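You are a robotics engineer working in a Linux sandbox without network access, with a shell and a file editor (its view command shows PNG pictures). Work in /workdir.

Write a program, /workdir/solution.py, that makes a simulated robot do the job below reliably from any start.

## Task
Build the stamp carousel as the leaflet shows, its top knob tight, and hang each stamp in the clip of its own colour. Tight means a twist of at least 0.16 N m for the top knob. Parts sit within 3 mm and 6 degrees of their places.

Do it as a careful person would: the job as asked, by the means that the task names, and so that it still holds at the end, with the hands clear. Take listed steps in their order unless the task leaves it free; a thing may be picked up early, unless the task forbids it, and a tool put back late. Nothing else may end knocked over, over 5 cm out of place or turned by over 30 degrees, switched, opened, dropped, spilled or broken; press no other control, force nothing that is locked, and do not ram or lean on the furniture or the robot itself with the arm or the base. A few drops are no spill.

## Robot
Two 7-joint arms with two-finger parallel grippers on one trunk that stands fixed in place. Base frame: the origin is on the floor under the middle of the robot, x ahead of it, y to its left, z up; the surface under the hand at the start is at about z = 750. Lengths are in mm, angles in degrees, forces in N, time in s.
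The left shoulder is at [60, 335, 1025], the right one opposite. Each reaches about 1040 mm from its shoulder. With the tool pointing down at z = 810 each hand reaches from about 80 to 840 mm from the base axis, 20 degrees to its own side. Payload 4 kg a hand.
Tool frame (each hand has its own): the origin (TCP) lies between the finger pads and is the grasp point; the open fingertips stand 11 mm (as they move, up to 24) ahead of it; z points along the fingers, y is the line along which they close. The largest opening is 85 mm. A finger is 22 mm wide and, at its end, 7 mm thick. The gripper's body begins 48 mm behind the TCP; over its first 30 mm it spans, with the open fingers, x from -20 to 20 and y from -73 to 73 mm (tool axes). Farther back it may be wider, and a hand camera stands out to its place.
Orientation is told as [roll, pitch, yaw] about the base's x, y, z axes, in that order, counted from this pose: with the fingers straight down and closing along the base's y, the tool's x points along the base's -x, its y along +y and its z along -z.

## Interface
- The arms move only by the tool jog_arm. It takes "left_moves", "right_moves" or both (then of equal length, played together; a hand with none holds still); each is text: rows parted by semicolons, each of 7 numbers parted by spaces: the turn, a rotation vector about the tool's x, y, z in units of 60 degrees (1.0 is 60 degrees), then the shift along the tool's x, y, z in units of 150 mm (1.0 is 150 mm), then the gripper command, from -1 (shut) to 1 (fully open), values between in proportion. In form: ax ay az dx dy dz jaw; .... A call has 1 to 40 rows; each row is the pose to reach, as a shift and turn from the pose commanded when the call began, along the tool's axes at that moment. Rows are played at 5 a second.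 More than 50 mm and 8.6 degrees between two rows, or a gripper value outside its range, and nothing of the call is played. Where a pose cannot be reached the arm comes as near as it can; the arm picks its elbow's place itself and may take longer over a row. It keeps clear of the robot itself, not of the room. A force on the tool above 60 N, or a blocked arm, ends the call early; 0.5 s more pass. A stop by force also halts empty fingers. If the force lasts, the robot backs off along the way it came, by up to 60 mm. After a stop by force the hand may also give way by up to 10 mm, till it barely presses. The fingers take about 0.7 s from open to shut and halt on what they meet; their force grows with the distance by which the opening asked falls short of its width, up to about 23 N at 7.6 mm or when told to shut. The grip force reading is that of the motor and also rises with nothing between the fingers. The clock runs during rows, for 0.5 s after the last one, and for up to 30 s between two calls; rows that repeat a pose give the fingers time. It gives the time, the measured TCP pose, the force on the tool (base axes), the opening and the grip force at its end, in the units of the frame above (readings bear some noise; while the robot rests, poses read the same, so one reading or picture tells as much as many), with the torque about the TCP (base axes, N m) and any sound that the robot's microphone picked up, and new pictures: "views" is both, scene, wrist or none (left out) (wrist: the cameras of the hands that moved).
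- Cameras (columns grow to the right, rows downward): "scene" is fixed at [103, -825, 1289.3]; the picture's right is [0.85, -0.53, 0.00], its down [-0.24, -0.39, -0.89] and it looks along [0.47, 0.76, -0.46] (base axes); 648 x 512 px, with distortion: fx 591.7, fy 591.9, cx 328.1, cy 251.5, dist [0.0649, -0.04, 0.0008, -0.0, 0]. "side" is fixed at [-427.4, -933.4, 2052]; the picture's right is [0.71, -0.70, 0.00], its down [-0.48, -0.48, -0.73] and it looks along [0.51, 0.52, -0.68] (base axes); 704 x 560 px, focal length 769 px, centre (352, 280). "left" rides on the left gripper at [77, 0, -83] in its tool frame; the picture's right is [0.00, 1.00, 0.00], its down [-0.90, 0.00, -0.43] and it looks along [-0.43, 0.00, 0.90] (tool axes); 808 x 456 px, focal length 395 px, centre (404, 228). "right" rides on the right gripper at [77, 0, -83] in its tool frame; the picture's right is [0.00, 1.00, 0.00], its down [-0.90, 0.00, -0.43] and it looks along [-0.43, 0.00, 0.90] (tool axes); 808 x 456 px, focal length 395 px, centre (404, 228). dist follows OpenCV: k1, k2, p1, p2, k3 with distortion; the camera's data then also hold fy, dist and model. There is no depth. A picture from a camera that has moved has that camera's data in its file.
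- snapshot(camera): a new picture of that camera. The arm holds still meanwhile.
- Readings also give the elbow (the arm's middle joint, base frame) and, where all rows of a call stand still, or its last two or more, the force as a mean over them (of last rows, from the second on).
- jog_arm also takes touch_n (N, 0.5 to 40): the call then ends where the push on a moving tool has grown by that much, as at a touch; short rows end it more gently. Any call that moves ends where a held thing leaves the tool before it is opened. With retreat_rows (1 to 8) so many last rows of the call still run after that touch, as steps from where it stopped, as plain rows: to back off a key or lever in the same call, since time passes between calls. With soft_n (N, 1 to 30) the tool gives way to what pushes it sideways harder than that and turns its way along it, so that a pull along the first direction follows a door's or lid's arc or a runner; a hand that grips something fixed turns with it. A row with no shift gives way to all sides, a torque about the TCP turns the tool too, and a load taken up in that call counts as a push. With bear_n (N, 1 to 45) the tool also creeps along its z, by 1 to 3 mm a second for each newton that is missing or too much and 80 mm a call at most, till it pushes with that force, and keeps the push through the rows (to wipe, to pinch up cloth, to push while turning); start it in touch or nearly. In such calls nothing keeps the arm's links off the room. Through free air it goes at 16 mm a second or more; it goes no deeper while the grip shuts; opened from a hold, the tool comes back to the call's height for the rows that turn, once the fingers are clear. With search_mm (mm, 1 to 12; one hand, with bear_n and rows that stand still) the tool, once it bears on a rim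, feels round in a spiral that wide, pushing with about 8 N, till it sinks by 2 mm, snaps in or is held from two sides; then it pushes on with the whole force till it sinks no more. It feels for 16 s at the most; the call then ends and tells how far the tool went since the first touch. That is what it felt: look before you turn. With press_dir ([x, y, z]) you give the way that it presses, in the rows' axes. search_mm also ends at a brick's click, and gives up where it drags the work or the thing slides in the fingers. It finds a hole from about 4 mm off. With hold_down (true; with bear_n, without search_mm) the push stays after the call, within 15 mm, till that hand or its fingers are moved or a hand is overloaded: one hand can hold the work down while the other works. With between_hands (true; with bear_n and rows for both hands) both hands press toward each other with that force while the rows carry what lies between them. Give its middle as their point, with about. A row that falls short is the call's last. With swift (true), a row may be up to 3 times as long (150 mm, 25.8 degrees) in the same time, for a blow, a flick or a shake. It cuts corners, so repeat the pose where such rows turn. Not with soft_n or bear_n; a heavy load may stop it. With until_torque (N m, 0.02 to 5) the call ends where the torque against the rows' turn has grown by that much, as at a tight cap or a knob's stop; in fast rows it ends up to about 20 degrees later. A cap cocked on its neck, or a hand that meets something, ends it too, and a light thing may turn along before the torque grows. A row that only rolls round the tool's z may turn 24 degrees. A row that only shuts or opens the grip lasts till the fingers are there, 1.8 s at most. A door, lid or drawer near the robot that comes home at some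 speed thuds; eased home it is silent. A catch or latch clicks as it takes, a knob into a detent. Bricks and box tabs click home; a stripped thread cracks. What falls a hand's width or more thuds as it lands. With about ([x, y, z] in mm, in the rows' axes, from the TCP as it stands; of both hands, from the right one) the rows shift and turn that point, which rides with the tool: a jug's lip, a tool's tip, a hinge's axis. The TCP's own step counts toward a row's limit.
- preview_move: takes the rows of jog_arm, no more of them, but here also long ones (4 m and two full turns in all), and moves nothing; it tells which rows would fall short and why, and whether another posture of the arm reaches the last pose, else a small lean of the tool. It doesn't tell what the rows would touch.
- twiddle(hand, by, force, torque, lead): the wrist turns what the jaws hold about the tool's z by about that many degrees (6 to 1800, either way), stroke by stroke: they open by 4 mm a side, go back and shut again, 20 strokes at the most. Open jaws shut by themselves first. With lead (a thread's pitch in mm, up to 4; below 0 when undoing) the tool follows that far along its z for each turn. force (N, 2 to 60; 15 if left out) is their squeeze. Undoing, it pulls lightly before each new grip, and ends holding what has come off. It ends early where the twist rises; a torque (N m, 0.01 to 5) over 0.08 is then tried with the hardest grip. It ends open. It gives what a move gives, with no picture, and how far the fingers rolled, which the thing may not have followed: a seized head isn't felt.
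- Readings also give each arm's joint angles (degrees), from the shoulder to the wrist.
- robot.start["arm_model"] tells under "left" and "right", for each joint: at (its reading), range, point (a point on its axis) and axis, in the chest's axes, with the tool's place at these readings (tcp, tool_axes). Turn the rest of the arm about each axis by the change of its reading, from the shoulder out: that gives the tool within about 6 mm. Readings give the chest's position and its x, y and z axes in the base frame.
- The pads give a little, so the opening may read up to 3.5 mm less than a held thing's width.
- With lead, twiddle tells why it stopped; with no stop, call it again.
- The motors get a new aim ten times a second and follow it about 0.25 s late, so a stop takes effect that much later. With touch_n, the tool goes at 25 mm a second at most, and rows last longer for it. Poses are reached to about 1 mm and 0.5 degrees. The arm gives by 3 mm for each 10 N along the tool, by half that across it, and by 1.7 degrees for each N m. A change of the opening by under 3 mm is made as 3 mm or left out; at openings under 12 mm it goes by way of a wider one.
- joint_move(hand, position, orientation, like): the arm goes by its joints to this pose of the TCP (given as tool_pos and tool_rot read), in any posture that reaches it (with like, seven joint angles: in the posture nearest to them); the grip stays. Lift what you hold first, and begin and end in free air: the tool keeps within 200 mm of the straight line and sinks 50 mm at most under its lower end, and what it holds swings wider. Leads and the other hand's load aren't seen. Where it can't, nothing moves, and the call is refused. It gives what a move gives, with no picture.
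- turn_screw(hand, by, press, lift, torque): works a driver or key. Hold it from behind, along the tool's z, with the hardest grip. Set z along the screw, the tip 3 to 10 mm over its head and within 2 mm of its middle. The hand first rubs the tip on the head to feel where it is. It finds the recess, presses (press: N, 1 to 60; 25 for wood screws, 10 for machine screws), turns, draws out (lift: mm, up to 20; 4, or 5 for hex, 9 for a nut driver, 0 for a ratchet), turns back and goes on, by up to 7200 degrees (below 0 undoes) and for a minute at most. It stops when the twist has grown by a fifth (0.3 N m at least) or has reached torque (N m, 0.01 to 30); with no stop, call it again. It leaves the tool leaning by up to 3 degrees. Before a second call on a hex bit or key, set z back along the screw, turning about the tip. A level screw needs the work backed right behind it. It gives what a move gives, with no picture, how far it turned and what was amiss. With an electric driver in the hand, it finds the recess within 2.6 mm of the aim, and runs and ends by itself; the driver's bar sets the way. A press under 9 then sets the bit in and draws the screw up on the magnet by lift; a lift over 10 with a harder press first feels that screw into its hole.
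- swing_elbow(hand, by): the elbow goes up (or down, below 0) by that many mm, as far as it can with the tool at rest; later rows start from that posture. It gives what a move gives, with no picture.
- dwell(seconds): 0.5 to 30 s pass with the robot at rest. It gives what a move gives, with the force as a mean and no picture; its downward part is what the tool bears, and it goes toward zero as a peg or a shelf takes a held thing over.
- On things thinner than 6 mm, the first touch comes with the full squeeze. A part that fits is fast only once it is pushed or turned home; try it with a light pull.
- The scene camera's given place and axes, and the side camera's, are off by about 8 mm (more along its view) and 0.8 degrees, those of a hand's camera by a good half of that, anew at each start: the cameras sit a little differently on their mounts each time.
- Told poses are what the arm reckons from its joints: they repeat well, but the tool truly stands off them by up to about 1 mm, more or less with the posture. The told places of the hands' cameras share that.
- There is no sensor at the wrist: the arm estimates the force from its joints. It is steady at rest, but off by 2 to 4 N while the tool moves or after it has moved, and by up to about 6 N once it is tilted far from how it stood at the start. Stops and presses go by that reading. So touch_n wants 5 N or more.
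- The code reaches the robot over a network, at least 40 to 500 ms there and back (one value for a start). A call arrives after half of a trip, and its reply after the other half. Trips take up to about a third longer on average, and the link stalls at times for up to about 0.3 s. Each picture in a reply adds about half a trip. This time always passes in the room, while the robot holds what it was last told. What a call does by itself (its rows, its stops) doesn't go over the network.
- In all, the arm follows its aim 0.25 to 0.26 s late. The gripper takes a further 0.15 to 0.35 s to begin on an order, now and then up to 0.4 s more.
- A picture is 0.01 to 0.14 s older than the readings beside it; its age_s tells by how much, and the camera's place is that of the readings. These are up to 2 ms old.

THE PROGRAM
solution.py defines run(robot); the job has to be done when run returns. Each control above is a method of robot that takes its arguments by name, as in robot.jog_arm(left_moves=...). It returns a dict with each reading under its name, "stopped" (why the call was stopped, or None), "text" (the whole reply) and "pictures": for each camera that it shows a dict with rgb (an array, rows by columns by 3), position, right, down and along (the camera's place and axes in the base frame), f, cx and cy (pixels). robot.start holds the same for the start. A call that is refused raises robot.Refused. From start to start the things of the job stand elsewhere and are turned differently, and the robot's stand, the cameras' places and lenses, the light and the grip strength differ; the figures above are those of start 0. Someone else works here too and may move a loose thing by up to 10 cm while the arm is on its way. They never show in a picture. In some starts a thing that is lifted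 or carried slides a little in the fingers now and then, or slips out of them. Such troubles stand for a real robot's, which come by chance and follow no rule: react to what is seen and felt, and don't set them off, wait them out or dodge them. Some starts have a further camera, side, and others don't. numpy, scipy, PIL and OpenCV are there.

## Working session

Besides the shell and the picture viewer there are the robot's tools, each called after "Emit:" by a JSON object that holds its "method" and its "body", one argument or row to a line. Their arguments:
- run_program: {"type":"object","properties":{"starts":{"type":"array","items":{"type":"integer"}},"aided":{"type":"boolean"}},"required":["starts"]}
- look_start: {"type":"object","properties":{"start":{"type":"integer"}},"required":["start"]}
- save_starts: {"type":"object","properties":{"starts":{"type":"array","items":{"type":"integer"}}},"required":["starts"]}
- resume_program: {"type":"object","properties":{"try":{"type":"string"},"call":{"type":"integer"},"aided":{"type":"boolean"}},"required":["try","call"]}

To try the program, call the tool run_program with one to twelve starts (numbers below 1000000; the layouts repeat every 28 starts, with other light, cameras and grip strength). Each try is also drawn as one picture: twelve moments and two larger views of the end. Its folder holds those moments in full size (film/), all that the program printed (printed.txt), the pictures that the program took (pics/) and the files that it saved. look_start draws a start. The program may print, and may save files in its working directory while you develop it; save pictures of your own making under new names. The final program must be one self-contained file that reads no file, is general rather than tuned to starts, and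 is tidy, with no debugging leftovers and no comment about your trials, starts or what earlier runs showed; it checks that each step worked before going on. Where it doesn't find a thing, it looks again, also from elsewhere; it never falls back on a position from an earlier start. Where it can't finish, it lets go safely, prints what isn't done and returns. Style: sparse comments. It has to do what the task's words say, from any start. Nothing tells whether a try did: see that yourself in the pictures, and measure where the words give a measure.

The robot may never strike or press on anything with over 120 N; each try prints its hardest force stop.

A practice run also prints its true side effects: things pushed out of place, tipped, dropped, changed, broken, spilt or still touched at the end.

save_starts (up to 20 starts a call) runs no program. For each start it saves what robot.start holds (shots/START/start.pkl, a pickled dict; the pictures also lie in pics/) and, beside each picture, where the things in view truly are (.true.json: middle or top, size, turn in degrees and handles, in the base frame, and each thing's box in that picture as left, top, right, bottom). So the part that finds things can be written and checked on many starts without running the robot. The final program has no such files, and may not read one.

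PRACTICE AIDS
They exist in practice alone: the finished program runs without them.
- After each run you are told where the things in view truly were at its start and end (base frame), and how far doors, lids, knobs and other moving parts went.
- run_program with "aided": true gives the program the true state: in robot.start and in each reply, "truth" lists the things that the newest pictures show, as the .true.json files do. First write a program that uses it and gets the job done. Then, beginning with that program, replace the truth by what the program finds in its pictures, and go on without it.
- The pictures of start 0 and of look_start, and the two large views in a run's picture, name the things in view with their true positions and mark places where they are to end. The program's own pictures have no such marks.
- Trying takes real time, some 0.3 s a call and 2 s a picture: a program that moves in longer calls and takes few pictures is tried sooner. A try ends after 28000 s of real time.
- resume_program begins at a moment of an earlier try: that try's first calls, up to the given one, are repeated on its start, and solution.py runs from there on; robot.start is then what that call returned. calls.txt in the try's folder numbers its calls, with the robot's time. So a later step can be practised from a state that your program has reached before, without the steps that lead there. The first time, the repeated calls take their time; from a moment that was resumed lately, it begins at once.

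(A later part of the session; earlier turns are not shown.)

```bash
cd /workdir; cat > dev/ortho0.py <<'EOF'
import sys,pickle,time,json; sys.path.insert(0,'dev')
from base import *
from scipy.optimize import least_squares
L=pickle.load(open('runs/004_start0/log.pkl','rb'))
V=[(t,r['pictures'][h],a) for t,h,r,a in L if t in('cal','wheel','knob')]
def cam(c,x):
    M=np.array([c['right'],c['down'],c['along']]).T; u,s,vt=np.linalg.svd(M); M=u@vt
    return np.array(c['position'])+M@x[:3],M@Rot.from_rotvec(np.radians(x[3:6])).as_matrix()
def proj(c,x,P,f=394.8):
    p,M=cam(c,x); q=(P-p)@M; return q[...,:2]/q[...,2:]*f+[403.5,227.5]
def ortho(c,x,z,x0,y0,w,h,res,img=None):
    X,Y=np.meshgrid(x0+res*np.arange(w),y0-res*np.arange(h)); P=np.dstack([X,Y,X*0+z])
    u=proj(c,x,P).astype(np.float32); return cv2.remap(c['rgb'] if img is None else img,u[...,0],u[...,1],cv2.INTER_CUBIC),u
if __name__=='__main__':
  x=np.array([-2.4,-4.4,0,-0.06,0.1,0.19])
  for it in range(2):
    O=[]
    for t,c,a in V:
        g=np.log(c['rgb'].astype(np.float32)+10); g=cv2.GaussianBlur(g,(0,0),1)-cv2.GaussianBlur(g,(0,0),6)
        g[295:,:290]=0; g[295:,530:]=0
        O.append(ortho(c,x,754,300,0,700,900,0.6,g))
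    M=[]
    for i in range(len(V)):
      for j in range(i):
        A=[];B=[]
        for r in range(40,860,30):
          for cc in range(40,660,30):
            a=O[i][0][r-20:r+21,cc-20:cc+21]; b=O[j][0][r-34:r+35,cc-34:cc+35]
            if (a==0).mean()>0.01 or (b==0).mean()>0.01: continue
            s=cv2.matchTemplate(b,a,cv2.TM_CCOEFF_NORMED); _,mx,_,(u,v)=cv2.minMaxLoc(s)
            if mx<0.75 or not(1<u<27 and 1<v<27): continue
            H=np.array([[s[v,u+1]+s[v,u-1]-2*mx,(s[v+1,u+1]+s[v-1,u-1]-s[v+1,u-1]-s[v-1,u+1])/4],[0,s[v+1,u]+s[v-1,u]-2*mx]]);H[1,0]=H[0,1]
            if np.linalg.eigvalsh(H).max()>-0.008: continue
            d=-np.linalg.solve(H,[(s[v,u+1]-s[v,u-1])/2,(s[v+1,u]-s[v-1,u])/2])
            A.append(proj(V[i][1],x,np.array([300+.6*cc,-.6*r,754]))); B.append(proj(V[j][1],x,np.array([300+.6*(cc+u-14+d[0]),-.6*(r+v-14+d[1]),754])))
        if len(A)>5: M.append((i,j,np.array(A),np.array(B)))
    print([(i,j,len(a)) for i,j,a,b in M])
    def tri(x):
        out=[];Z=[];C=[]
        for k,(t,c,a) in enumerate(V):
            p,Mx=cam(c,x)
            if len(x)>10: p=p+x[10+6*k:13+6*k]; Mx=Mx@Rot.from_rotvec(np.radians(x[13+6*k:16+6*k])).as_matrix()
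            C.append((p,Mx))
        for i,j,a,b in M:
            def ray(k,u):
                n=(u-[403.5+x[7],227.5+x[8]])/(394.8+x[6]); n=n*(1+x[9]*(n**2).sum(1,keepdims=True))
                d=np.c_[n,np.ones(len(u))]@C[k][1].T; return d/np.linalg.norm(d,axis=1,keepdims=True)
            d1,d2=ray(i,a),ray(j,b); B=C[j][0]-C[i][0]; n=np.cross(d1,d2); nn=np.linalg.norm(n,axis=1)
            gap=(n@B)/nn; s=np.einsum('ij,ij->i',np.cross(B,d2),n)/nn**2
            P=C[i][0]+d1*s[:,None]; dz=np.where(P[:,2]<754,P[:,2]-750,P[:,2]-758)
            out+= [gap,dz*nn]; Z.append(P)
        return np.concatenate(out),np.concatenate(Z)
    for free,per in ((list(range(6)),0),(list(range(10)),0),(list(range(10)),1),(list(range(6)),1)):
        n=10+per*6*len(V); idx=free+list(range(10,n))
        def full(y): z=np.zeros(n); z[idx]=y; return z
        def f(y):
            z=full(y); pr=[z[6:9]/5*.2]
            if per: pr.append((z[10:].reshape(-1,6)/[.5,.5,.5,.05,.05,.05]).ravel()*.2)
            return np.r_[tri(z)[0],np.concatenate(pr)]
        y=np.zeros(len(idx)); y[:6]=x
        for sc in (1,0.3): y=least_squares(f,y,loss='soft_l1',f_scale=sc).x
        z=full(y); r,Z=tri(z); print(np.round(z[:10],3),'med',np.median(abs(r)))
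        if per and it: print(np.round(z[10:].reshape(-1,6),2))
    x=z[:6]
EOF
python3 dev/ortho0.py
```

```text
[(1, 0, 80), (2, 0, 57), (2, 1, 94), (3, 0, 62), (3, 1, 67), (3, 2, 90), (4, 0, 39), (4, 1, 65), (4, 2, 67), (4, 3, 76), (5, 0, 26), (5, 1, 30), (5, 2, 33), (5, 3, 39), (5, 4, 38), (6, 0, 39), (6, 1, 53), (6, 2, 40), (6, 3, 39), (6, 4, 27), (6, 5, 16), (7, 0, 14), (7, 1, 20), (7, 2, 19), (7, 3, 11), (7, 4, 11), (7, 5, 8), (7, 6, 11), (8, 0, 23), (8, 1, 34), (8, 2, 28), (8, 3, 18), (8, 4, 13), (8, 6, 12), (8, 7, 26)]
[-2.505 -5.595  0.517 -0.069  0.07   0.255  0.     0.     0.     0.   ] med 0.1715238776787168
[-2.565e+00 -5.621e+00 -3.240e-01 -9.000e-02  1.060e-01  2.440e-01
  1.423e+00  1.590e-01  1.820e-01 -3.000e-03] med 0.16275389189769035
[-2.294e+00 -5.908e+00  3.779e+00  1.840e-01 -1.100e-02  3.480e-01
 -1.553e+00  1.760e-01 -1.704e+00 -3.000e-03] med 0.08011441500728489
[-2.463 -5.891  2.935 -0.042  0.013  0.303  0.     0.     0.     0.   ] med 0.07772530836654068
[(1, 0, 85), (2, 0, 59), (2, 1, 105), (3, 0, 58), (3, 1, 69), (3, 2, 90), (4, 0, 43), (4, 1, 67), (4, 2, 69), (4, 3, 84), (5, 0, 24), (5, 1, 27), (5, 2, 28), (5, 3, 40), (5, 4, 34), (6, 0, 37), (6, 1, 53), (6, 2, 39), (6, 3, 38), (6, 4, 25), (6, 5, 14), (7, 0, 13), (7, 1, 15), (7, 2, 14), (7, 3, 11), (7, 4, 14), (7, 6, 9), (8, 0, 20), (8, 1, 35), (8, 2, 25), (8, 3, 17), (8, 4, 12), (8, 6, 8), (8, 7, 22)]
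[-2.482 -5.628  0.52  -0.073  0.066  0.254  0.     0.     0.     0.   ] med 0.17472927608677713
[-2.555e+00 -5.648e+00 -2.780e-01 -9.900e-02  7.800e-02  2.490e-01
  1.383e+00 -2.500e-02  2.230e-01 -3.000e-03] med 0.17025812144624816
[-3.70170e+01 -4.38230e+01 -1.44100e+01 -1.86990e+01  9.10100e+00
 -1.29770e+01  2.58100e+02  5.30000e-02  1.74049e+02 -1.60000e-02] med 0.0826799976311379
[[ 3.200e-01 -1.000e-01 -7.900e-01 -2.000e-01  4.600e-01  4.900e-01]
 [ 9.700e-01  1.760e+00 -5.400e-01  1.000e-01  2.000e-01  2.500e-01]
 [ 5.000e-01  2.700e-01 -3.000e-01  1.800e-01  1.000e-02 -4.000e-02]
 [ 2.000e-02 -2.600e-01 -5.300e-01 -0.000e+00 -2.000e-01 -2.900e-01]
 [ 1.800e-01 -2.000e-01 -2.270e+00 -5.600e-01 -4.000e-02 -7.000e-02]
 [-7.920e+00  2.832e+01  1.220e+00  0.000e+00 -1.000e-01 -5.000e-02]
 [ 4.289e+01  3.000e-02  1.590e+00  2.700e-01  8.000e-02  1.000e-02]
 [-3.588e+01 -4.301e+01  5.100e-01 -1.000e-01 -2.000e-02 -3.000e-02]
 [-2.900e+01 -5.400e-01  1.460e+00  0.000e+00 -3.000e-02  4.600e-01]]
[-1.841 -7.114 10.551 -0.019 -0.224  0.736  0.     0.     0.     0.   ] med 0.08248050459283005
[[ 0.31  0.24 -0.98  0.    0.09  0.02]
 [ 0.5   0.26 -1.02  0.    0.01  0.04]
 [ 0.39 -0.45 -0.9  -0.01 -0.01 -0.01]
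 [-0.33 -0.36 -0.74  0.03 -0.03 -0.01]
 [-0.2   0.23 -1.22 -0.04  0.06  0.06]
 [ 0.32  3.82  4.59  0.05 -0.08 -0.03]
 [ 0.85  3.99  4.64  0.07 -0.02 -0.03]
 [-1.69 -3.2   3.06 -0.04 -0.05 -0.08]
 [-2.93 -3.18  2.93 -0.07  0.03  0.02]]
```

```bash
cd /workdir; cat > dev/meas.py <<'EOF'
import sys; sys.path.insert(0,'dev')
from ortho0 import *
x=np.array([-2.482,-5.628,0.52,-0.073,0.066,0.254])
def plane(c,o,e1,e2,w,h,res=0.1,gam=0.6):
    U,W=np.meshgrid((np.arange(int(w/res))*res-w/2),(h/2-np.arange(int(h/res))*res))
    P=np.array(o)+U[...,None]*np.array(e1)+W[...,None]*np.array(e2)
    u=proj(c,x,P).astype(np.float32); im=cv2.remap(c['rgb'],u[...,0],u[...,1],cv2.INTER_CUBIC)
    im=(255*(im/255.)**gam).astype(np.uint8).copy()
    for g in range(-100,101,5):
        for hh in range(-100,101,5):
            px=(int((g+w/2)/res),int((h/2-hh)/res)); cv2.circle(im,px,2 if g%10==0 and hh%10==0 else 1,(255,0,0) if g==0 or hh==0 else (0,255,255),-1)
    return im[...,::-1]
if __name__=='__main__':
    a=np.radians(-22+45); e1=[np.cos(a),np.sin(a),0]; e2=[-np.sin(a),np.cos(a),0]
    a=np.radians(-22); e1=[np.cos(a),np.sin(a),0]; e2=[-np.sin(a),np.cos(a),0]
    A=plane(V[5][1],[487,-371,763],e1,e2,110,80,0.125); B=plane(V[6][1],[487,-371,775],e1,e2,110,80,0.125)
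    a=np.radians(79); e1=[np.cos(a),np.sin(a),0]; e2=[-np.sin(a),np.cos(a),0]
    C=plane(V[8][1],[615,-180,762],e1,e2,70,40,0.08)[:,:875]; D=plane(V[7][1],[615,-180,762],e1,e2,70,40,0.08)[:,:875]
    cv2.imwrite('tmp/a.png',np.vstack([np.hstack([A,B])[:,:1750],np.hstack([C,D])]))
EOF
python3 dev/meas.py
```

```text
(no output)
```

View /workdir/tmp/a.png

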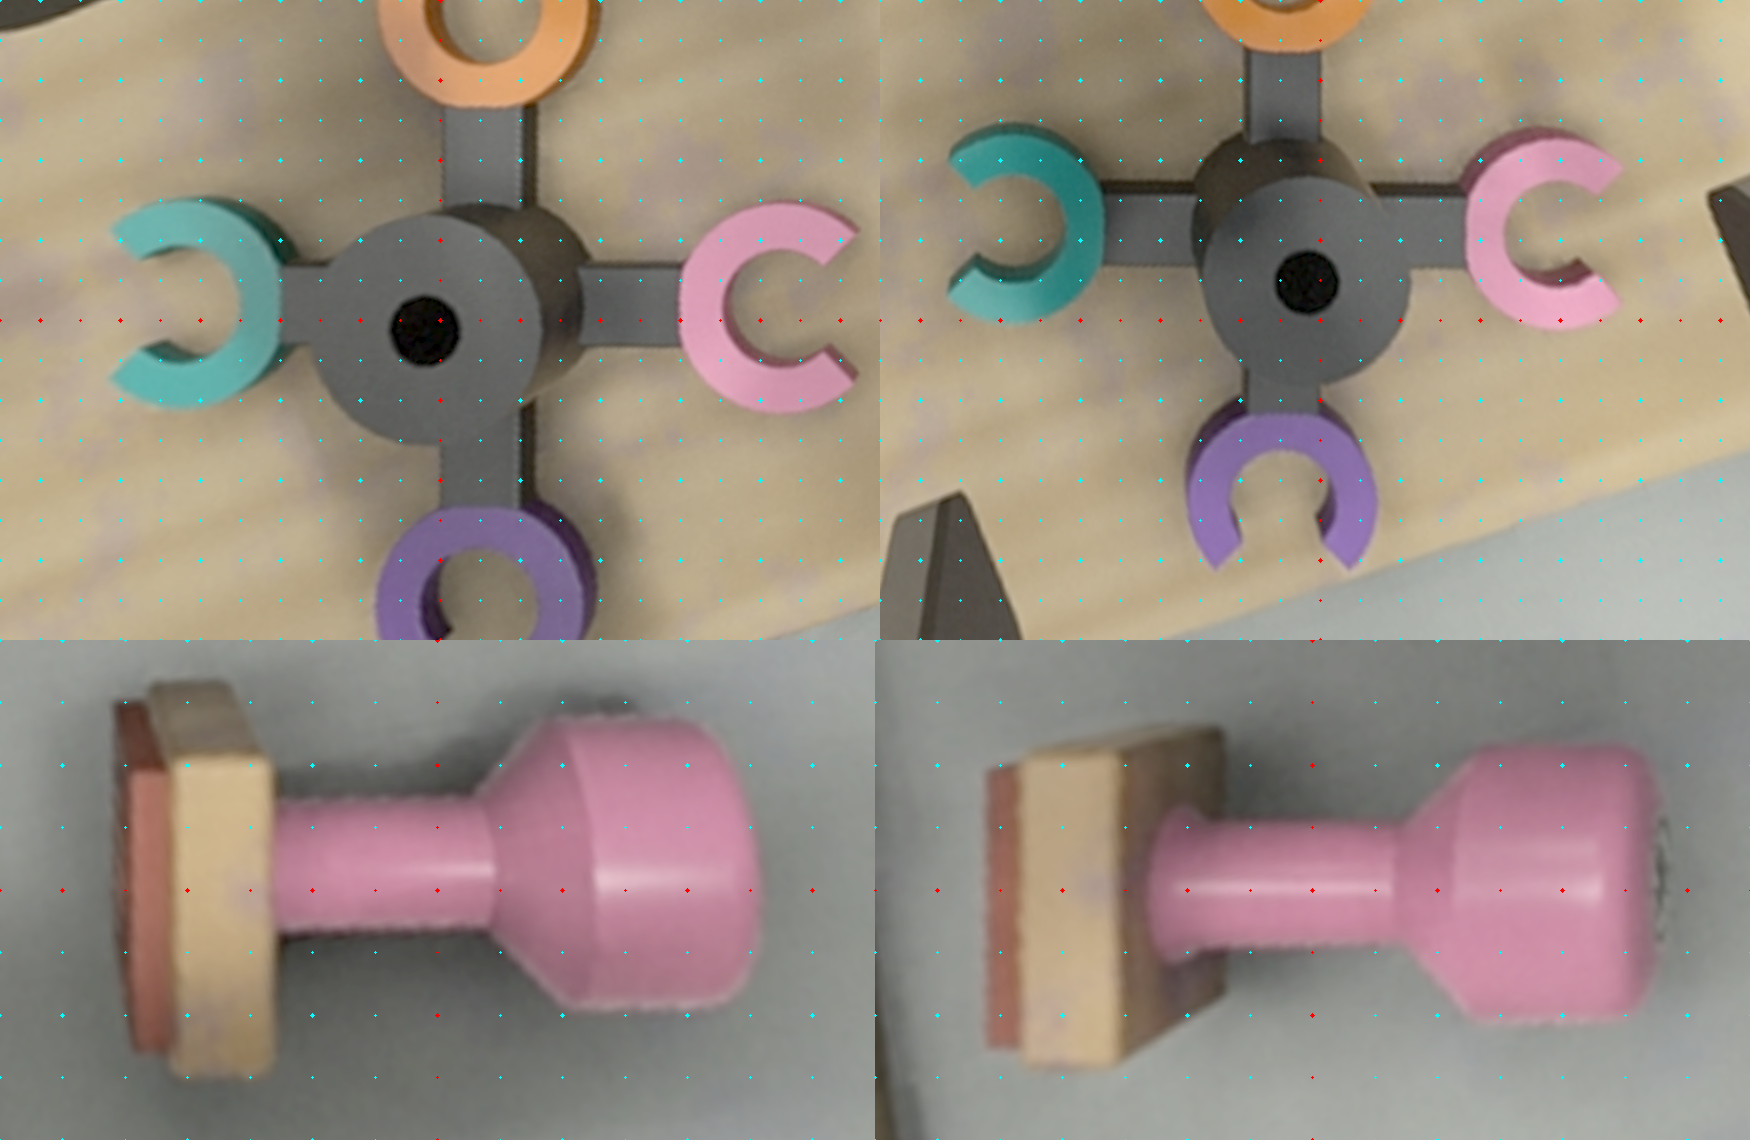

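```bash
cd /workdir; cat > dev/eng0.py <<'EOF'
import math
import numpy as np, cv2
from scipy.spatial.transform import Rotation as Rot
def unit(v): return v/np.maximum(np.linalg.norm(v,axis=-1,keepdims=True),1e-9)
class Lathe:
    def __init__(s, profile, paint, at=(0,0), mouth=0., facing=0., sides=40):
        s.paint, s.at, s.mouth, s.facing = paint, np.array([*at,0.]), math.radians(mouth), math.radians(facing)
        pr=np.array(profile,float); s.pr=pr
        a=s.facing+np.linspace(s.mouth,2*math.pi-s.mouth,sides+1)
        s.grid=s.at+np.stack([np.outer(np.cos(a),pr[:,0]),np.outer(np.sin(a),pr[:,0]),np.tile(pr[:,1],(len(a),1))],-1)
        s.open=mouth>0
    def gap(s,P):
        q=P-s.at; r=np.hypot(q[...,0],q[...,1]); z=q[...,2]
        if not hasattr(s,'tab'):
            s.z0=s.pr[:,1].min()-3; s.r1=s.pr[:,0].max()+3; s.z1=s.pr[:,1].max()+3
            im=np.zeros((int((s.z1-s.z0)*5)+1,int(s.r1*5)+1),np.uint8)
            cv2.fillPoly(im,[np.rint((s.pr-[0,s.z0])*5).astype(np.int32)],1)
            s.tab=(cv2.distanceTransform(1-im,cv2.DIST_L2,5)-cv2.distanceTransform(im,cv2.DIST_L2,5)+im)/5
        rc,zc=np.minimum(r,s.r1),np.clip(z,s.z0,s.z1)
        d=s.tab[((zc-s.z0)*5).astype(int),(rc*5).astype(int)]+np.hypot(r-rc,z-zc)
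        if s.open:
            c,sn=math.cos(s.facing),math.sin(s.facing); u=q[...,0]*c+q[...,1]*sn; v=abs(q[...,1]*c-q[...,0]*sn)
            d=np.maximum(d,u*math.sin(s.mouth)-v*math.cos(s.mouth))
        return d
class Box:
    open=False
    def __init__(s,hx,hy,z0,z1,paint,at=(0,0)):
        s.paint=paint; s.c=np.array([*at,(z0+z1)/2]); s.h=np.array([hx,hy,(z1-z0)/2])
        s.grid=s.c+s.h*np.array([[[0,0,-1],[x,y,-1],[x,y,1],[0,0,1]] for x,y in((1,-1),(1,1),(-1,1),(-1,-1),(1,-1))],float)
    def gap(s,P):
        q=abs(P-s.c)-s.h
        return np.linalg.norm(np.maximum(q,0),axis=-1)+np.minimum(q.max(-1),0)
class Shape:
    def __init__(s,*solids,pitch=2.5):
        s.solids=solids; E=[]
        for k,b in enumerate(solids):
            G=b.grid; N=unit(np.cross(G[1:,1:]-G[:-1,:-1],G[:-1,1:]-G[1:,:-1]))
            closed=np.allclose(G[0,0],G[0,-1]); ni,nj=N.shape[:2]
            def add(a,c,n1,n2):
                L=np.linalg.norm(c-a)
                if L<1e-6 or n1@n2>0.99999: return
                m=max(1,round(L/pitch))
                for t in (np.arange(m)+.5)/m: E.append([*(a+(c-a)*t),*((c-a)/L),*n1,*n2,k])
            for i in range(ni):
                for j in range(nj):
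                    if j or closed: add(G[i,j],G[i+1,j],N[i,j-1],N[i,j])
                    if i or not b.open: add(G[i,j],G[i,j+1],N[i-1,j],N[i,j])
            if b.open:
                for j in range(nj):
                    add(G[0,j],G[0,j+1],N[0,j],unit(G[0,0]-G[1,0])); add(G[-1,j],G[-1,j+1],N[-1,j],unit(G[-1,0]-G[-2,0]))
        E=np.array(E); s.P,s.T,s.N1,s.N2,s.K=E[:,:3],E[:,3:6],E[:,6:9],E[:,9:12],E[:,12].astype(int)
        s.sharp=(s.N1*s.N2).sum(1)<0.8
        s.keep=s.gap(s.P)>-0.4
        s.size=np.ptp(s.P,axis=0).max()
    def gap(s,P): return np.min([b.gap(P) for b in s.solids],0)
    def outline(s,eye):
        d=eye-s.P; f1=(s.N1*d).sum(1)>0; f2=(s.N2*d).sum(1)>0
        i=np.flatnonzero(((f1!=f2)|(s.sharp&f1&f2))&s.keep)
        t=np.r_[1.5,3,np.arange(5,70,2.5)]
        hid=s.gap(s.P[i,None]+unit(d[i])[:,None]*t[:,None]).min(1)<-0.35
        i=i[~hid]; return i,(f1!=f2)[i]
class View:
    def __init__(s,c,cal=np.zeros(6)):
        u,_,vt=np.linalg.svd(np.array([c['right'],c['down'],c['along']]).T)
        s.M0,s.o0,s.f,s.c=u@vt,np.array(c['position'],float),c['f'],np.array([c['cx'],c['cy']])-.5
        s.rgb=c['rgb']; s.im=cv2.GaussianBlur(c['rgb'].astype(np.float32),(0,0),0.6); s.mount(cal)
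        s.ok=np.ones(s.rgb.shape[:2],bool); s.ok[285:,:295]=0; s.ok[285:,520:]=0
    def mount(s,x): s.o=s.o0+s.M0@x[:3]; s.M=s.M0@Rot.from_rotvec(np.radians(x[3:6])).as_matrix()
    def px(s,P):
        q=(P-s.o)@s.M; return q[...,:2]/np.maximum(q[...,2:],1)*s.f+s.c
    def edges(s,P,T,reach):
        u=s.px(P); t=s.px(P+T*.5)-u; L=np.linalg.norm(t,axis=1); t=unit(t); n=t[:,::-1]*[1,-1]
        k=np.arange(-reach-2,reach+3)
        q=(u[:,None,None]+n[:,None,None]*k[:,None,None]+t[:,None,None]*np.array([-1,0,1.])[:,None]).astype(np.float32)
        pr=cv2.remap(s.im,q[...,0].reshape(len(u),-1),q[...,1].reshape(len(u),-1),cv2.INTER_LINEAR,borderMode=cv2.BORDER_REPLICATE).reshape(len(u),len(k),3,3).mean(2)
        g=pr[:,2:]-pr[:,:-2]; g=g+(g-g.mean(-1,keepdims=True))*0.7
        m=np.linalg.norm(g,axis=-1)/(pr.mean((1,2))[:,None]+25)
        a,b,c=m[:,:-2],m[:,1:-1],m[:,2:]; kk=k[2:-2]
        sc=np.where((b>=a)&(b>c),np.sqrt(b)*np.exp(-.5*(kk/(reach*.8))**2),0)
        j=sc.argmax(1); r=np.arange(len(u)); a,b,c=a[r,j],b[r,j],c[r,j]
        d=kk[j]+(a-c)/np.minimum(2*(a-2*b+c),-1e-6)
        ui=np.rint(u).astype(int); H,W=s.ok.shape
        ok=(ui[:,0]>2)&(ui[:,0]<W-3)&(ui[:,1]>2)&(ui[:,1]<H-3); ok&=s.ok[ui[:,1].clip(0,H-1),ui[:,0].clip(0,W-1)]
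        w=np.clip((b-0.05)/0.25,0,1)*(sc[r,j]>0)*ok
        return u+n*np.clip(d,-reach-1,reach+1)[:,None],n,w
def draw(v,items,scale=4,pad=12,box=None):
    U=[v.px(p+sh.P[sh.outline(R.T@(v.o-p))[0]]@R.T) for sh,p,R in items]; U=np.vstack(U)
    H,W=v.rgb.shape[:2]
    if box is None:
        c=(U.min(0)+U.max(0))/2; h=np.ptp(U,axis=0).max()/2+pad
    else: c,h=box
    s=scale*100/h/2*1.0
    A=np.array([[s,0,scale*50-c[0]*s],[0,s,scale*50-c[1]*s]])
    im=cv2.warpAffine((255*(v.rgb/255.)**.7).astype(np.uint8),A,(scale*100,scale*100),flags=cv2.INTER_CUBIC)
    for u in U@A[:,:2].T+A[:,2]: cv2.circle(im,(int(round(u[0])),int(round(u[1]))),1,(0,255,0),-1)
    return im[...,::-1]
EOF
cat > dev/dims.py <<'EOF'
import sys,pickle,json; sys.path.insert(0,'dev')
from eng0 import *
from scipy.optimize import least_squares
L=pickle.load(open('runs/004_start0/log.pkl','rb'))
CAL=np.array([-2.482,-5.628,0.52,-0.073,0.066,0.254])
VR=[View(r['pictures'][h],CAL) for t,h,r,a in L if t in('cal','wheel','knob')]
def load(n,cal,run='003_start0'):
    c=json.load(open(f'runs/{run}/pics/{n}.json')); c['rgb']=cv2.imread(f'runs/{run}/pics/{n}.png')[...,::-1].copy(); return View(c,cal)
VR+=[load(n+'_right',CAL) for n in('010','011','012','014','015')]
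def wheel(d):
    s=[Lathe([(d['hole'],0),(d['hub'],0),(d['hub'],d['h']),(d['hole'],d['h']),(d['hole'],0)],'k')]
    for k in range(4):
        c,sn=[(1,0),(0,1),(-1,0),(0,-1)][k]; m=(d['hub']-1+d['R']-d['ro']+1)/2; hl=(d['R']-d['ro']+1-d['hub']+1)/2
        s.append(Box(hl if c else d['w'],d['w'] if c else hl,d['a0'],d['a1'],'k',(m*c,m*sn)))
        s.append(Lathe([(d['ri'],d['c0']),(d['ro'],d['c0']),(d['ro'],d['c1']),(d['ri'],d['c1']),(d['ri'],d['c0'])],'c',(d['R']*c,d['R']*sn),d['mouth'],90*k,24))
    return s
def stamp(d):
    H=d['H']
    return [Box(d['rx'],d['ry'],0,d['z1'],'r'),Box(d['bx'],d['by'],d['z1'],d['z2'],'w'),
      Lathe([(0,d['z2']),(d['col'],d['z2']),(d['n'],d['z3']),(d['n'],d['z4']),(d['r'],d['z5']),(d['r'],d['z6']),(d['r']-.3*(d['r']-d['rt']),d['z6']+.7*(H-d['z6'])),(d['rt'],H),(0,H)],'c')]
def sleeve(d): return [Lathe([(d['ri'],0),(d['r'],0),(d['r'],d['H']),(d['ri'],d['H']),(d['ri'],0)],'g')]
def knob(d): return [Lathe([(0,d['hd']),(d['ri'],d['hd']),(d['ri'],0),(d['n'],0),(d['n'],d['z1']),(d['r'],d['z2']),(d['r'],d['z3']),(d['rt'],d['H']),(0,d['H'])],'b')]
def foot(d): return [Lathe([(0,0),(d['R'],0),(d['R'],d['z1']),(d['R2'],d['z2']),(0,d['z3'])],'f',sides=72),Lathe([(0,d['z3']-1),(d['r'],d['z3']-1),(d['r'],d['z4']),(d['rt'],d['H']),(0,d['H'])],'s',sides=24)]
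def pose(x): return x[:3],Rot.from_rotvec(x[3:6]).as_matrix()
def fitdims(build,d,free,inst,views,reaches=(6,4,3,2,2,2),cal=None):
    # inst: list of (p,R,mask of free pose params)
    d=dict(d); inst=[[np.array(p,float),R,np.array(m,bool)] for p,R,m in inst]
    for reach in reaches:
        sh=Shape(*build(d)); obs=[]
        # derivative of each edge point wrt dims through nearest grid interpolation
        G=np.vstack([b.grid.reshape(-1,3) for b in sh.solids]); dP=[]
        W=np.zeros((len(sh.P),len(G))); off=0
        for k,b in enumerate(sh.solids):
            g=b.grid.reshape(-1,3)
            for i in np.flatnonzero(sh.K==k):
                t=(g-sh.P[i])@sh.T[i]; e=np.linalg.norm(g-sh.P[i]-t[:,None]*sh.T[i],axis=1)<1e-6
                a=np.flatnonzero(e&(t<0)); c=np.flatnonzero(e&(t>0)); a=a[t[a].argmax()]; c=c[t[c].argmin()]
                W[i,off+a]=t[c]/(t[c]-t[a]); W[i,off+c]=-t[a]/(t[c]-t[a])
            off+=len(g)
        for k in free:
            e=dict(d); e[k]+=.01; dP.append(W@(np.vstack([b.grid.reshape(-1,3) for b in build(e)])-G)/.01)
        dP=np.array(dP).reshape(len(free),len(sh.P),3)
        for ii,(p,R,m) in enumerate(inst):
            for v in views:
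                q=(p-v.o)@v.M
                if q[2]<50 or q[2]>420: continue
                i,sil=sh.outline(R.T@(v.o-p)); u,n,w=v.edges(p+sh.P[i]@R.T,sh.T[i]@R.T,reach)
                if (w>0).sum()>10: obs.append((ii,v,i,u,n,w*np.where(sil,1,.6)))
        nf=len(free)
        def un(x): return [(p+x[nf+6*k:nf+6*k+3]*m[:3],Rot.from_rotvec(np.radians(x[nf+6*k+3:nf+6*k+6]*m[3:])).as_matrix()@R) for k,(p,R,m) in enumerate(inst)]
        def f(x):
            P=sh.P+np.tensordot(x[:nf],dP,1); I=un(x); r=[]
            if cal is not None:
                for v in views: v.mount(cal+x[-6:])
            for ii,v,i,u,n,w in obs: r.append(((v.px(I[ii][0]+P[i]@I[ii][1].T)-u)*n).sum(1)*w)
            return np.r_[np.concatenate(r),x*.3]
        s=least_squares(f,np.zeros(nf+6*len(inst)+(6 if cal is not None else 0)),loss='cauchy',f_scale=reach/4); x=s.x; f(x)
        for k,n in enumerate(free): d[n]+=x[k]
        for it,(p,R) in zip(inst,un(x)): it[0],it[1]=p,R
        if cal is not None: cal=cal+x[-6:]
    print({k:round(float(v),2) for k,v in d.items()},'rms',np.median(abs(s.fun[s.fun!=0])).round(2),cal)
    for p,R,m in inst: print('  ',p.round(2),Rot.from_matrix(R).as_euler('xyz',degrees=True).round(1))
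    return Shape(*build(d)),inst,cal
Z=lambda a:Rot.from_euler('z',a,degrees=True).as_matrix()
FLAT=[1,1,0,0,0,1]; ALL=[1]*6
if __name__=='__main__':
    out=[]
    d=dict(hole=4.1,hub=13.3,h=17,R=37,ro=13,ri=7.5,w=5,a0=2,a1=7,c0=2,c1=8,mouth=45)
    sh,I,_=fitdims(wheel,d,list(d),[([487,-371,758],Z(-22),FLAT)],VR); out+=[draw(v,[(sh,*I[0][:2])],5) for v in(VR[5],VR[12])]
    d=dict(rx=11.5,ry=11.5,z1=3,bx=12.5,by=12.5,z2=11,col=6.5,z3=13.5,n=5.1,z4=31.5,z5=37.5,r=11.25,z6=48,rt=9,H=51)
    Rp=Z(-11)@Rot.from_euler('x',-92,degrees=True).as_matrix()
    sh,I,_=fitdims(stamp,d,list(d),[([393,-339,758],Z(130),FLAT),([431,-196,750],Z(-89),FLAT),([383,-220,758],Z(172),FLAT),(np.array([615,-180,762])-Rp[:,2]*25.5,Rp,ALL)],VR)
    out+=[draw(VR[6],[(sh,*I[0][:2])],5),draw(VR[7],[(sh,*I[3][:2])],5)]
    d=dict(ri=4.2,r=9,H=52); sh,I,_=fitdims(sleeve,d,list(d),[([602,-256,758],Z(0),FLAT)],VR); out.append(draw(VR[8],[(sh,*I[0][:2])],5))
    d=dict(hd=10,ri=4,n=9,z1=13,r=14.5,z2=17,z3=25,rt=12,H=29); sh,I,_=fitdims(knob,d,['ri','n','z1','r','z2','z3','rt'],[([566,-176,779],np.diag([1,-1,-1.]),[1,1,1,0,0,0])],VR); out+=[draw(v,[(sh,*I[0][:2])],5) for v in(VR[7],VR[12])]
    d=dict(R=60,z1=6,R2=57,z2=8,z3=14,r=3.8,z4=165,rt=2.8,H=167.5); sh,I,_=fitdims(foot,d,list(d),[([591,-53,750],Z(0),FLAT)],VR); out+=[draw(v,[(sh,*I[0][:2])],5) for v in(VR[10],VR[1])]
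    cv2.imwrite('tmp/a.png',np.vstack([np.hstack(out[i:i+3]) for i in(0,3,6)]))
EOF
time python3 dev/dims.py
```

```text
{'hole': 4.25, 'hub': 14.12, 'h': 8.93, 'R': 39.99, 'ro': 13.95, 'ri': 7.89, 'w': 5.36, 'a0': -3.36, 'a1': -2.97, 'c0': -3.17, 'c1': -3.13, 'mouth': 45.4} rms 0.17 None
   [ 487.51 -371.4   758.  ] [  0.    0.  -22.4]
{'rx': 11.78, 'ry': 11.61, 'z1': 0.89, 'bx': 11.97, 'by': 11.72, 'z2': 8.27, 'col': 5.11, 'z3': 15.41, 'n': 4.75, 'z4': 32.99, 'z5': 40.28, 'r': 11.34, 'z6': 39.7, 'rt': -1.29, 'H': 51.35} rms 0.37 None
   [ 393.32 -339.16  758.  ] [  0.    0.  129.1]
   [ 432.14 -195.78  750.  ] [  0.    0.  -89.8]
   [ 384.05 -220.14  758.  ] [  0.    0.  172.7]
   [ 611.66 -202.26  755.24] [-91.8  -0.2 -10.5]
{'ri': 4.14, 'r': 9.06, 'H': 43.95} rms 0.22 None
   [ 603.31 -255.66  758.  ] [ 0.   0.  -7.1]
{'hd': 10.0, 'ri': 4.01, 'n': 9.11, 'z1': 8.59, 'r': 14.7, 'z2': 16.1, 'z3': 16.04, 'rt': -1.43, 'H': 29.0} rms 0.24 None
   [ 566.74 -175.92  770.73] [180.   0.   0.]
{'R': 60.03, 'z1': -0.66, 'R2': 58.77, 'z2': 1.33, 'z3': 11.2, 'r': 3.64, 'z4': 165.32, 'rt': 2.8, 'H': 167.5} rms 0.44 None
   [591.93 -52.61 750.  ] [ 0.   0.  -1.9]
real	0m9.371s
user	0m17.300s
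sys	0m0.232s
```

View /workdir/tmp/a.png

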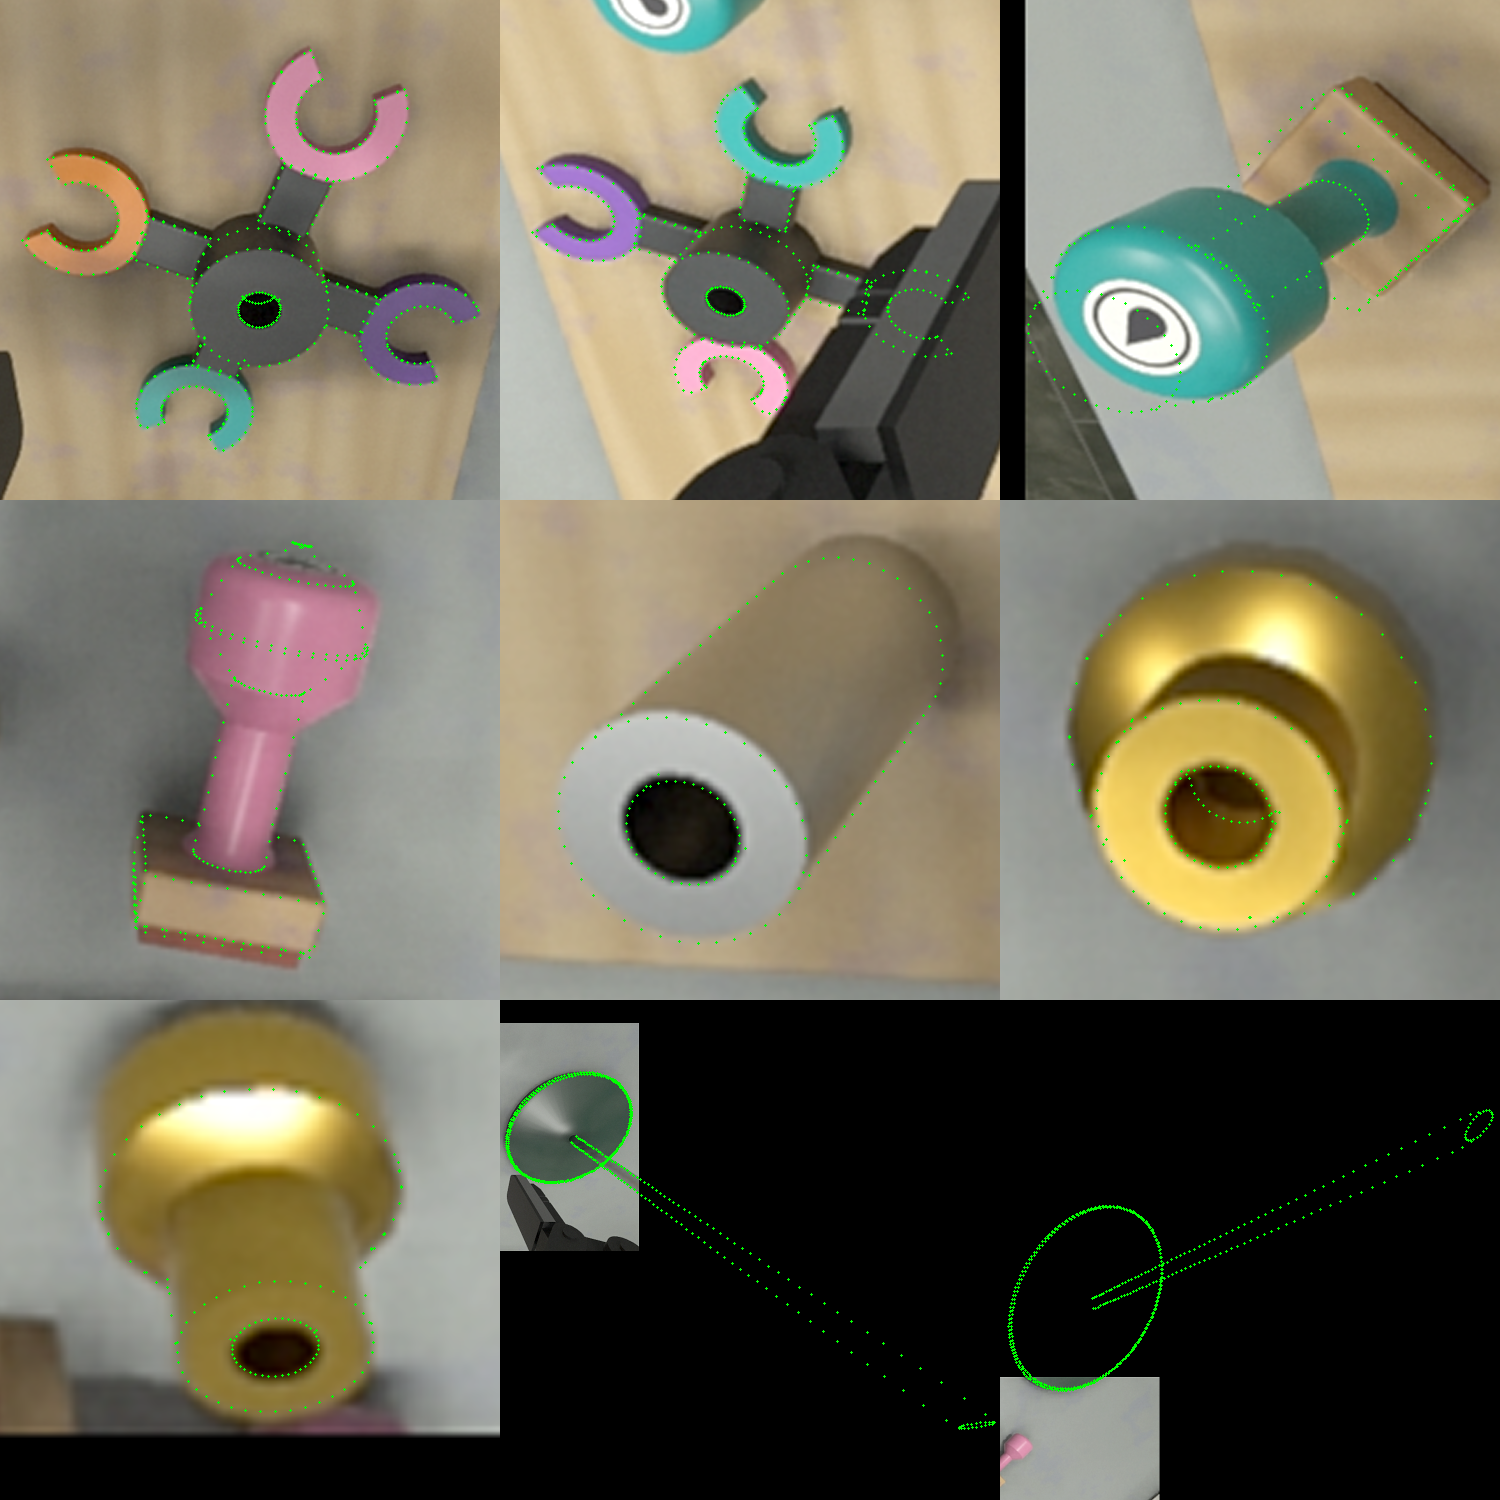

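```bash
cd /workdir; sed -i 's/x=np.array(\[-2.4,-4.4,0,-0.06,0.1,0.19\])/x=np.array([-2.5,-9.1,-6.7,-0.06,0.1,0.25])/; s/for free,per in ((list(range(6)),0),(list(range(10)),0),(list(range(10)),1),(list(range(6)),1))/for free,per in ((list(range(10)),0),(list(range(6)),0))/' dev/ortho0.py; python3 dev/ortho0.py | grep -v '^\[(' ; sed -i 's/^CAL=.*/CAL=np.array([-2.48,-9.07,-6.7,-0.073,0.066,0.254])/; s/hole=4.1,hub=13.3,h=17,R=37,ro=13,ri=7.5,w=5,a0=2,a1=7,c0=2,c1=8/hole=4.2,hub=14,h=17,R=40,ro=14,ri=8,w=5,a0=0,a1=5,c0=0,c1=5/' dev/dims.py; python3 dev/dims.py
```

```text
[-2.573e+00 -5.668e+00 -5.500e-02 -1.420e-01  6.900e-02  2.430e-01
  1.145e+00 -7.600e-02  5.770e-01 -1.000e-03] med 0.19062681259154562
[-2.514 -5.609  0.52  -0.061  0.068  0.248  0.     0.     0.     0.   ] med 0.19357693849874344
[-2.543e+00 -5.636e+00 -2.270e-01 -9.700e-02  7.900e-02  2.510e-01
  1.297e+00  5.000e-03  2.240e-01 -2.000e-03] med 0.16678588594541813
[-2.489 -5.614  0.508 -0.071  0.066  0.258  0.     0.     0.     0.   ] med 0.17070563382515316
{'hole': 5.42, 'hub': 12.98, 'h': 18.58, 'R': 40.97, 'ro': 11.74, 'ri': 10.61, 'w': 4.36, 'a0': -11.8, 'a1': -2.7, 'c0': -2.86, 'c1': -2.21, 'mouth': 63.56} rms 0.58 None
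   [ 487.29 -371.61  758.  ] [  0.    0.  -22.3]
{'rx': 10.71, 'ry': 13.57, 'z1': 1.48, 'bx': 11.91, 'by': 13.1, 'z2': 9.02, 'col': 5.34, 'z3': 17.68, 'n': 5.6, 'z4': 32.48, 'z5': 36.81, 'r': 9.35, 'z6': 46.73, 'rt': 9.93, 'H': 49.21} rms 0.48 None
   [ 392.03 -338.57  758.  ] [  0.   0. 130.]
   [ 430.32 -196.07  750.  ] [  0.    0.  -90.6]
   [ 383.92 -218.9   758.  ] [  0.    0.  172.9]
   [ 609.09 -203.27  756.64] [-91.4 -14.4  -9.9]
{'ri': 2.72, 'r': 15.35, 'H': 50.28} rms 0.29 None
   [ 602.74 -255.57  758.  ] [ 0.   0.  25.6]
{'hd': 10.0, 'ri': 2.79, 'n': 9.54, 'z1': 11.83, 'r': 12.78, 'z2': 11.51, 'z3': 23.39, 'rt': 5.69, 'H': 29.0} rms 0.53 None
   [ 566.83 -175.93  776.38] [180.   0.   0.]
{'R': 62.11, 'z1': -1.15, 'R2': 59.95, 'z2': 0.97, 'z3': 11.63, 'r': 1.55, 'z4': 164.52, 'rt': 2.8, 'H': 167.5} rms 0.42 None
   [590.41 -48.87 750.  ] [0.  0.  1.4]
```

View /workdir/tmp/a.png

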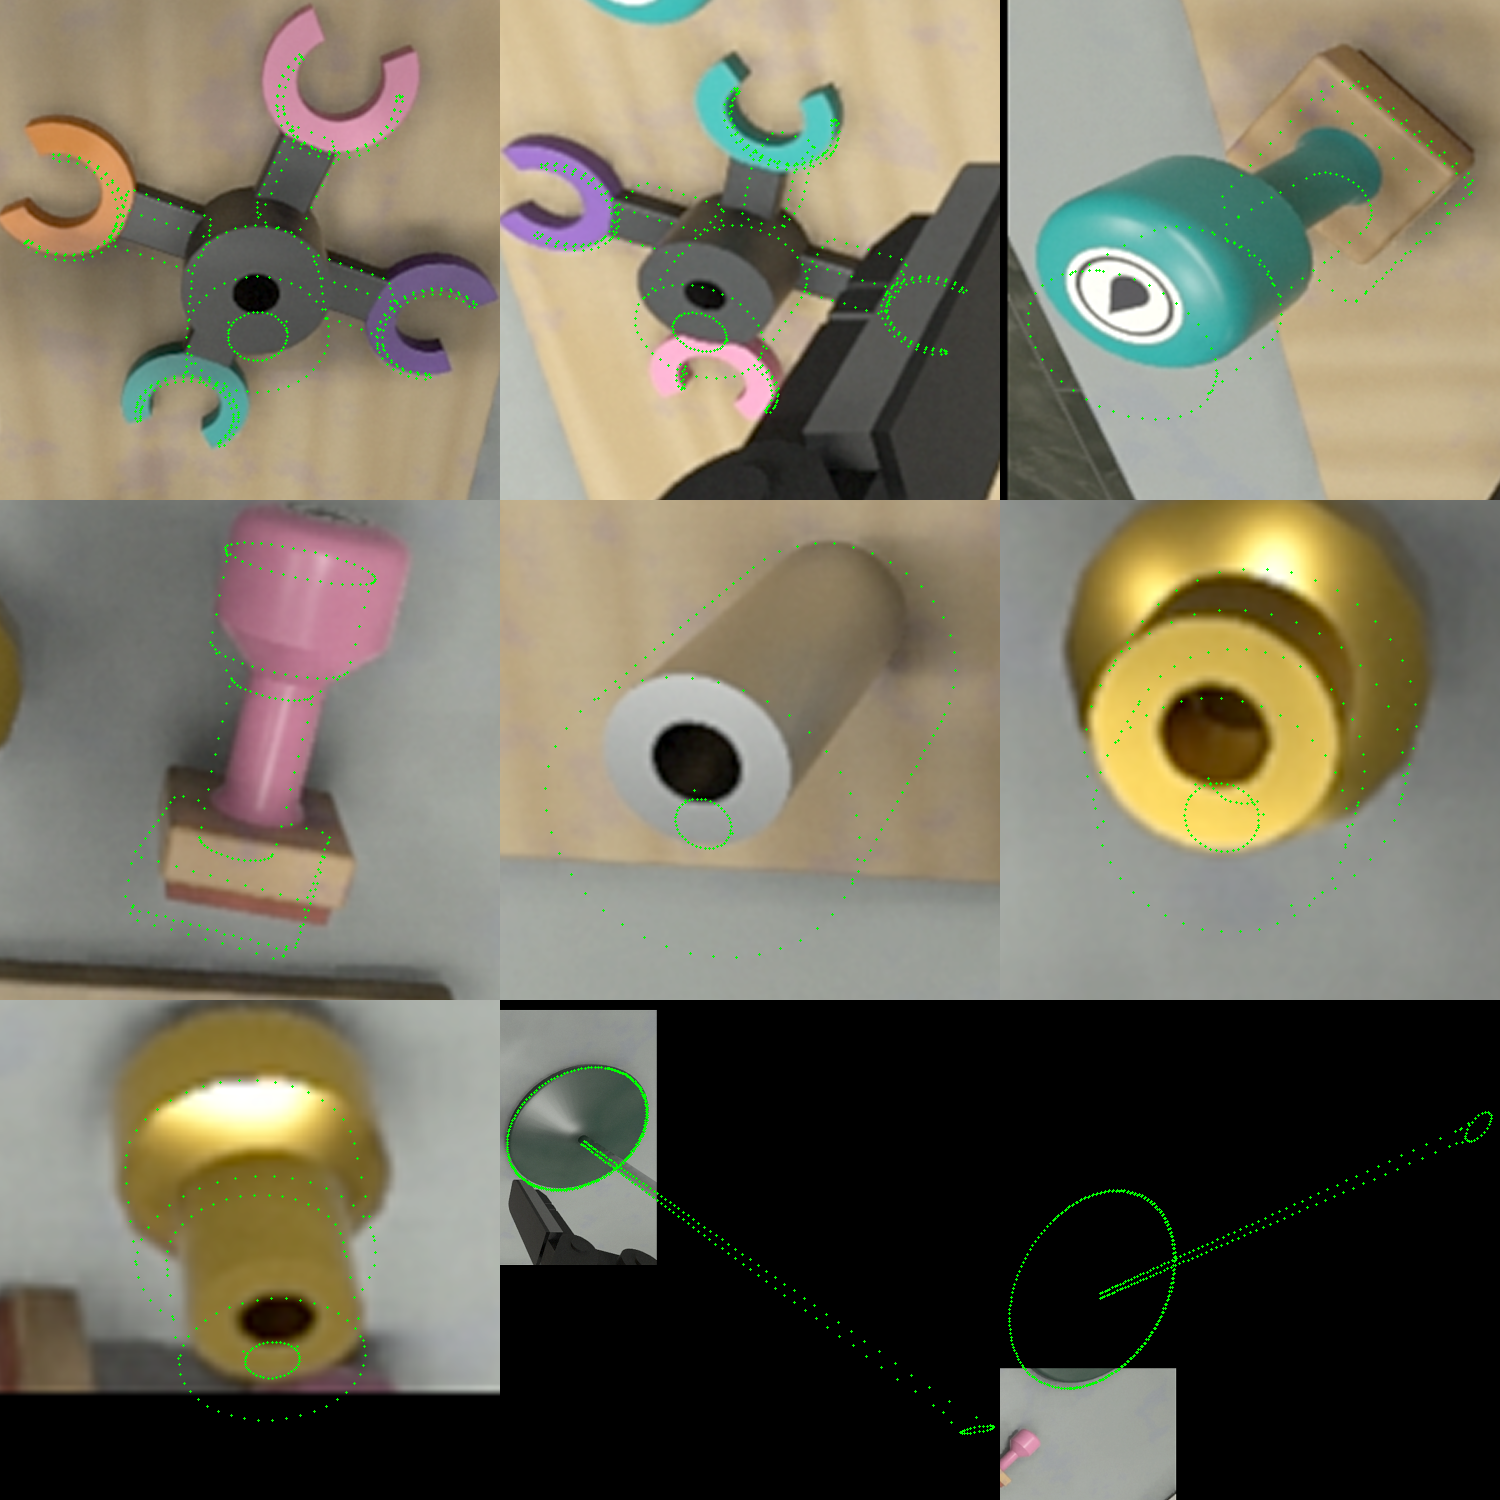

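```bash
cd /workdir; sed -i 's/x=np.array(\[-2.5,-9.1,-6.7,-0.06,0.1,0.25\])/x=np.array([-2.5,-2.2,-6.7,-0.06,0.1,0.25])/' dev/ortho0.py; python3 dev/ortho0.py | grep -v '^\[(' ; sed -i 's/^CAL=.*/CAL=np.array([-2.48,-2.18,-6.7,-0.073,0.066,0.254])/' dev/dims.py; python3 dev/dims.py
```

```text
[-2.510e+00 -2.211e+00 -7.043e+00 -1.770e-01  9.100e-02  2.390e-01
  1.048e+00  1.530e-01  9.360e-01  2.000e-03] med 0.1836065682881451
[-2.458 -2.16  -6.66  -0.047  0.06   0.241  0.     0.     0.     0.   ] med 0.18729452959041293
[-2.511e+00 -2.204e+00 -7.048e+00 -1.750e-01  9.500e-02  2.380e-01
  1.048e+00  1.790e-01  9.290e-01  2.000e-03] med 0.18270229499747367
[-2.456 -2.157 -6.662 -0.046  0.059  0.242  0.     0.     0.     0.   ] med 0.18755028136906862
{'hole': 4.26, 'hub': 13.96, 'h': 17.0, 'R': 39.97, 'ro': 13.89, 'ri': 7.91, 'w': 5.35, 'a0': 0.5, 'a1': 4.9, 'c0': 0.5, 'c1': 4.92, 'mouth': 45.67} rms 0.18 None
   [ 487.51 -371.38  758.  ] [  0.    0.  -22.4]
{'rx': 11.25, 'ry': 11.2, 'z1': 2.82, 'bx': 12.19, 'by': 12.22, 'z2': 10.34, 'col': 6.08, 'z3': 16.05, 'n': 4.89, 'z4': 29.5, 'z5': 36.09, 'r': 11.28, 'z6': 46.41, 'rt': 10.73, 'H': 49.13} rms 0.27 None
   [ 393.41 -339.08  758.  ] [  0.    0.  129.9]
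   [ 432.03 -195.68  750.  ] [  0.    0.  -89.8]
   [ 384.23 -220.14  758.  ] [  0.    0.  171.4]
   [ 611.32 -204.32  762.77] [-91.8  -0.5 -10.7]
{'ri': 4.13, 'r': 9.06, 'H': 51.92} rms 0.2 None
   [ 603.31 -255.64  758.  ] [0.  0.  7.3]
{'hd': 10.0, 'ri': 4.0, 'n': 9.08, 'z1': 12.09, 'r': 14.72, 'z2': 16.06, 'z3': 16.53, 'rt': 11.46, 'H': 29.0} rms 0.27 None
   [ 566.73 -175.92  778.77] [180.   0.   0.]
{'R': 59.69, 'z1': 7.86, 'R2': 58.8, 'z2': 9.17, 'z3': 10.53, 'r': 3.6, 'z4': 165.16, 'rt': 2.8, 'H': 167.5} rms 0.4 None
   [592.   -52.48 750.  ] [ 0.   0.  -1.5]
```

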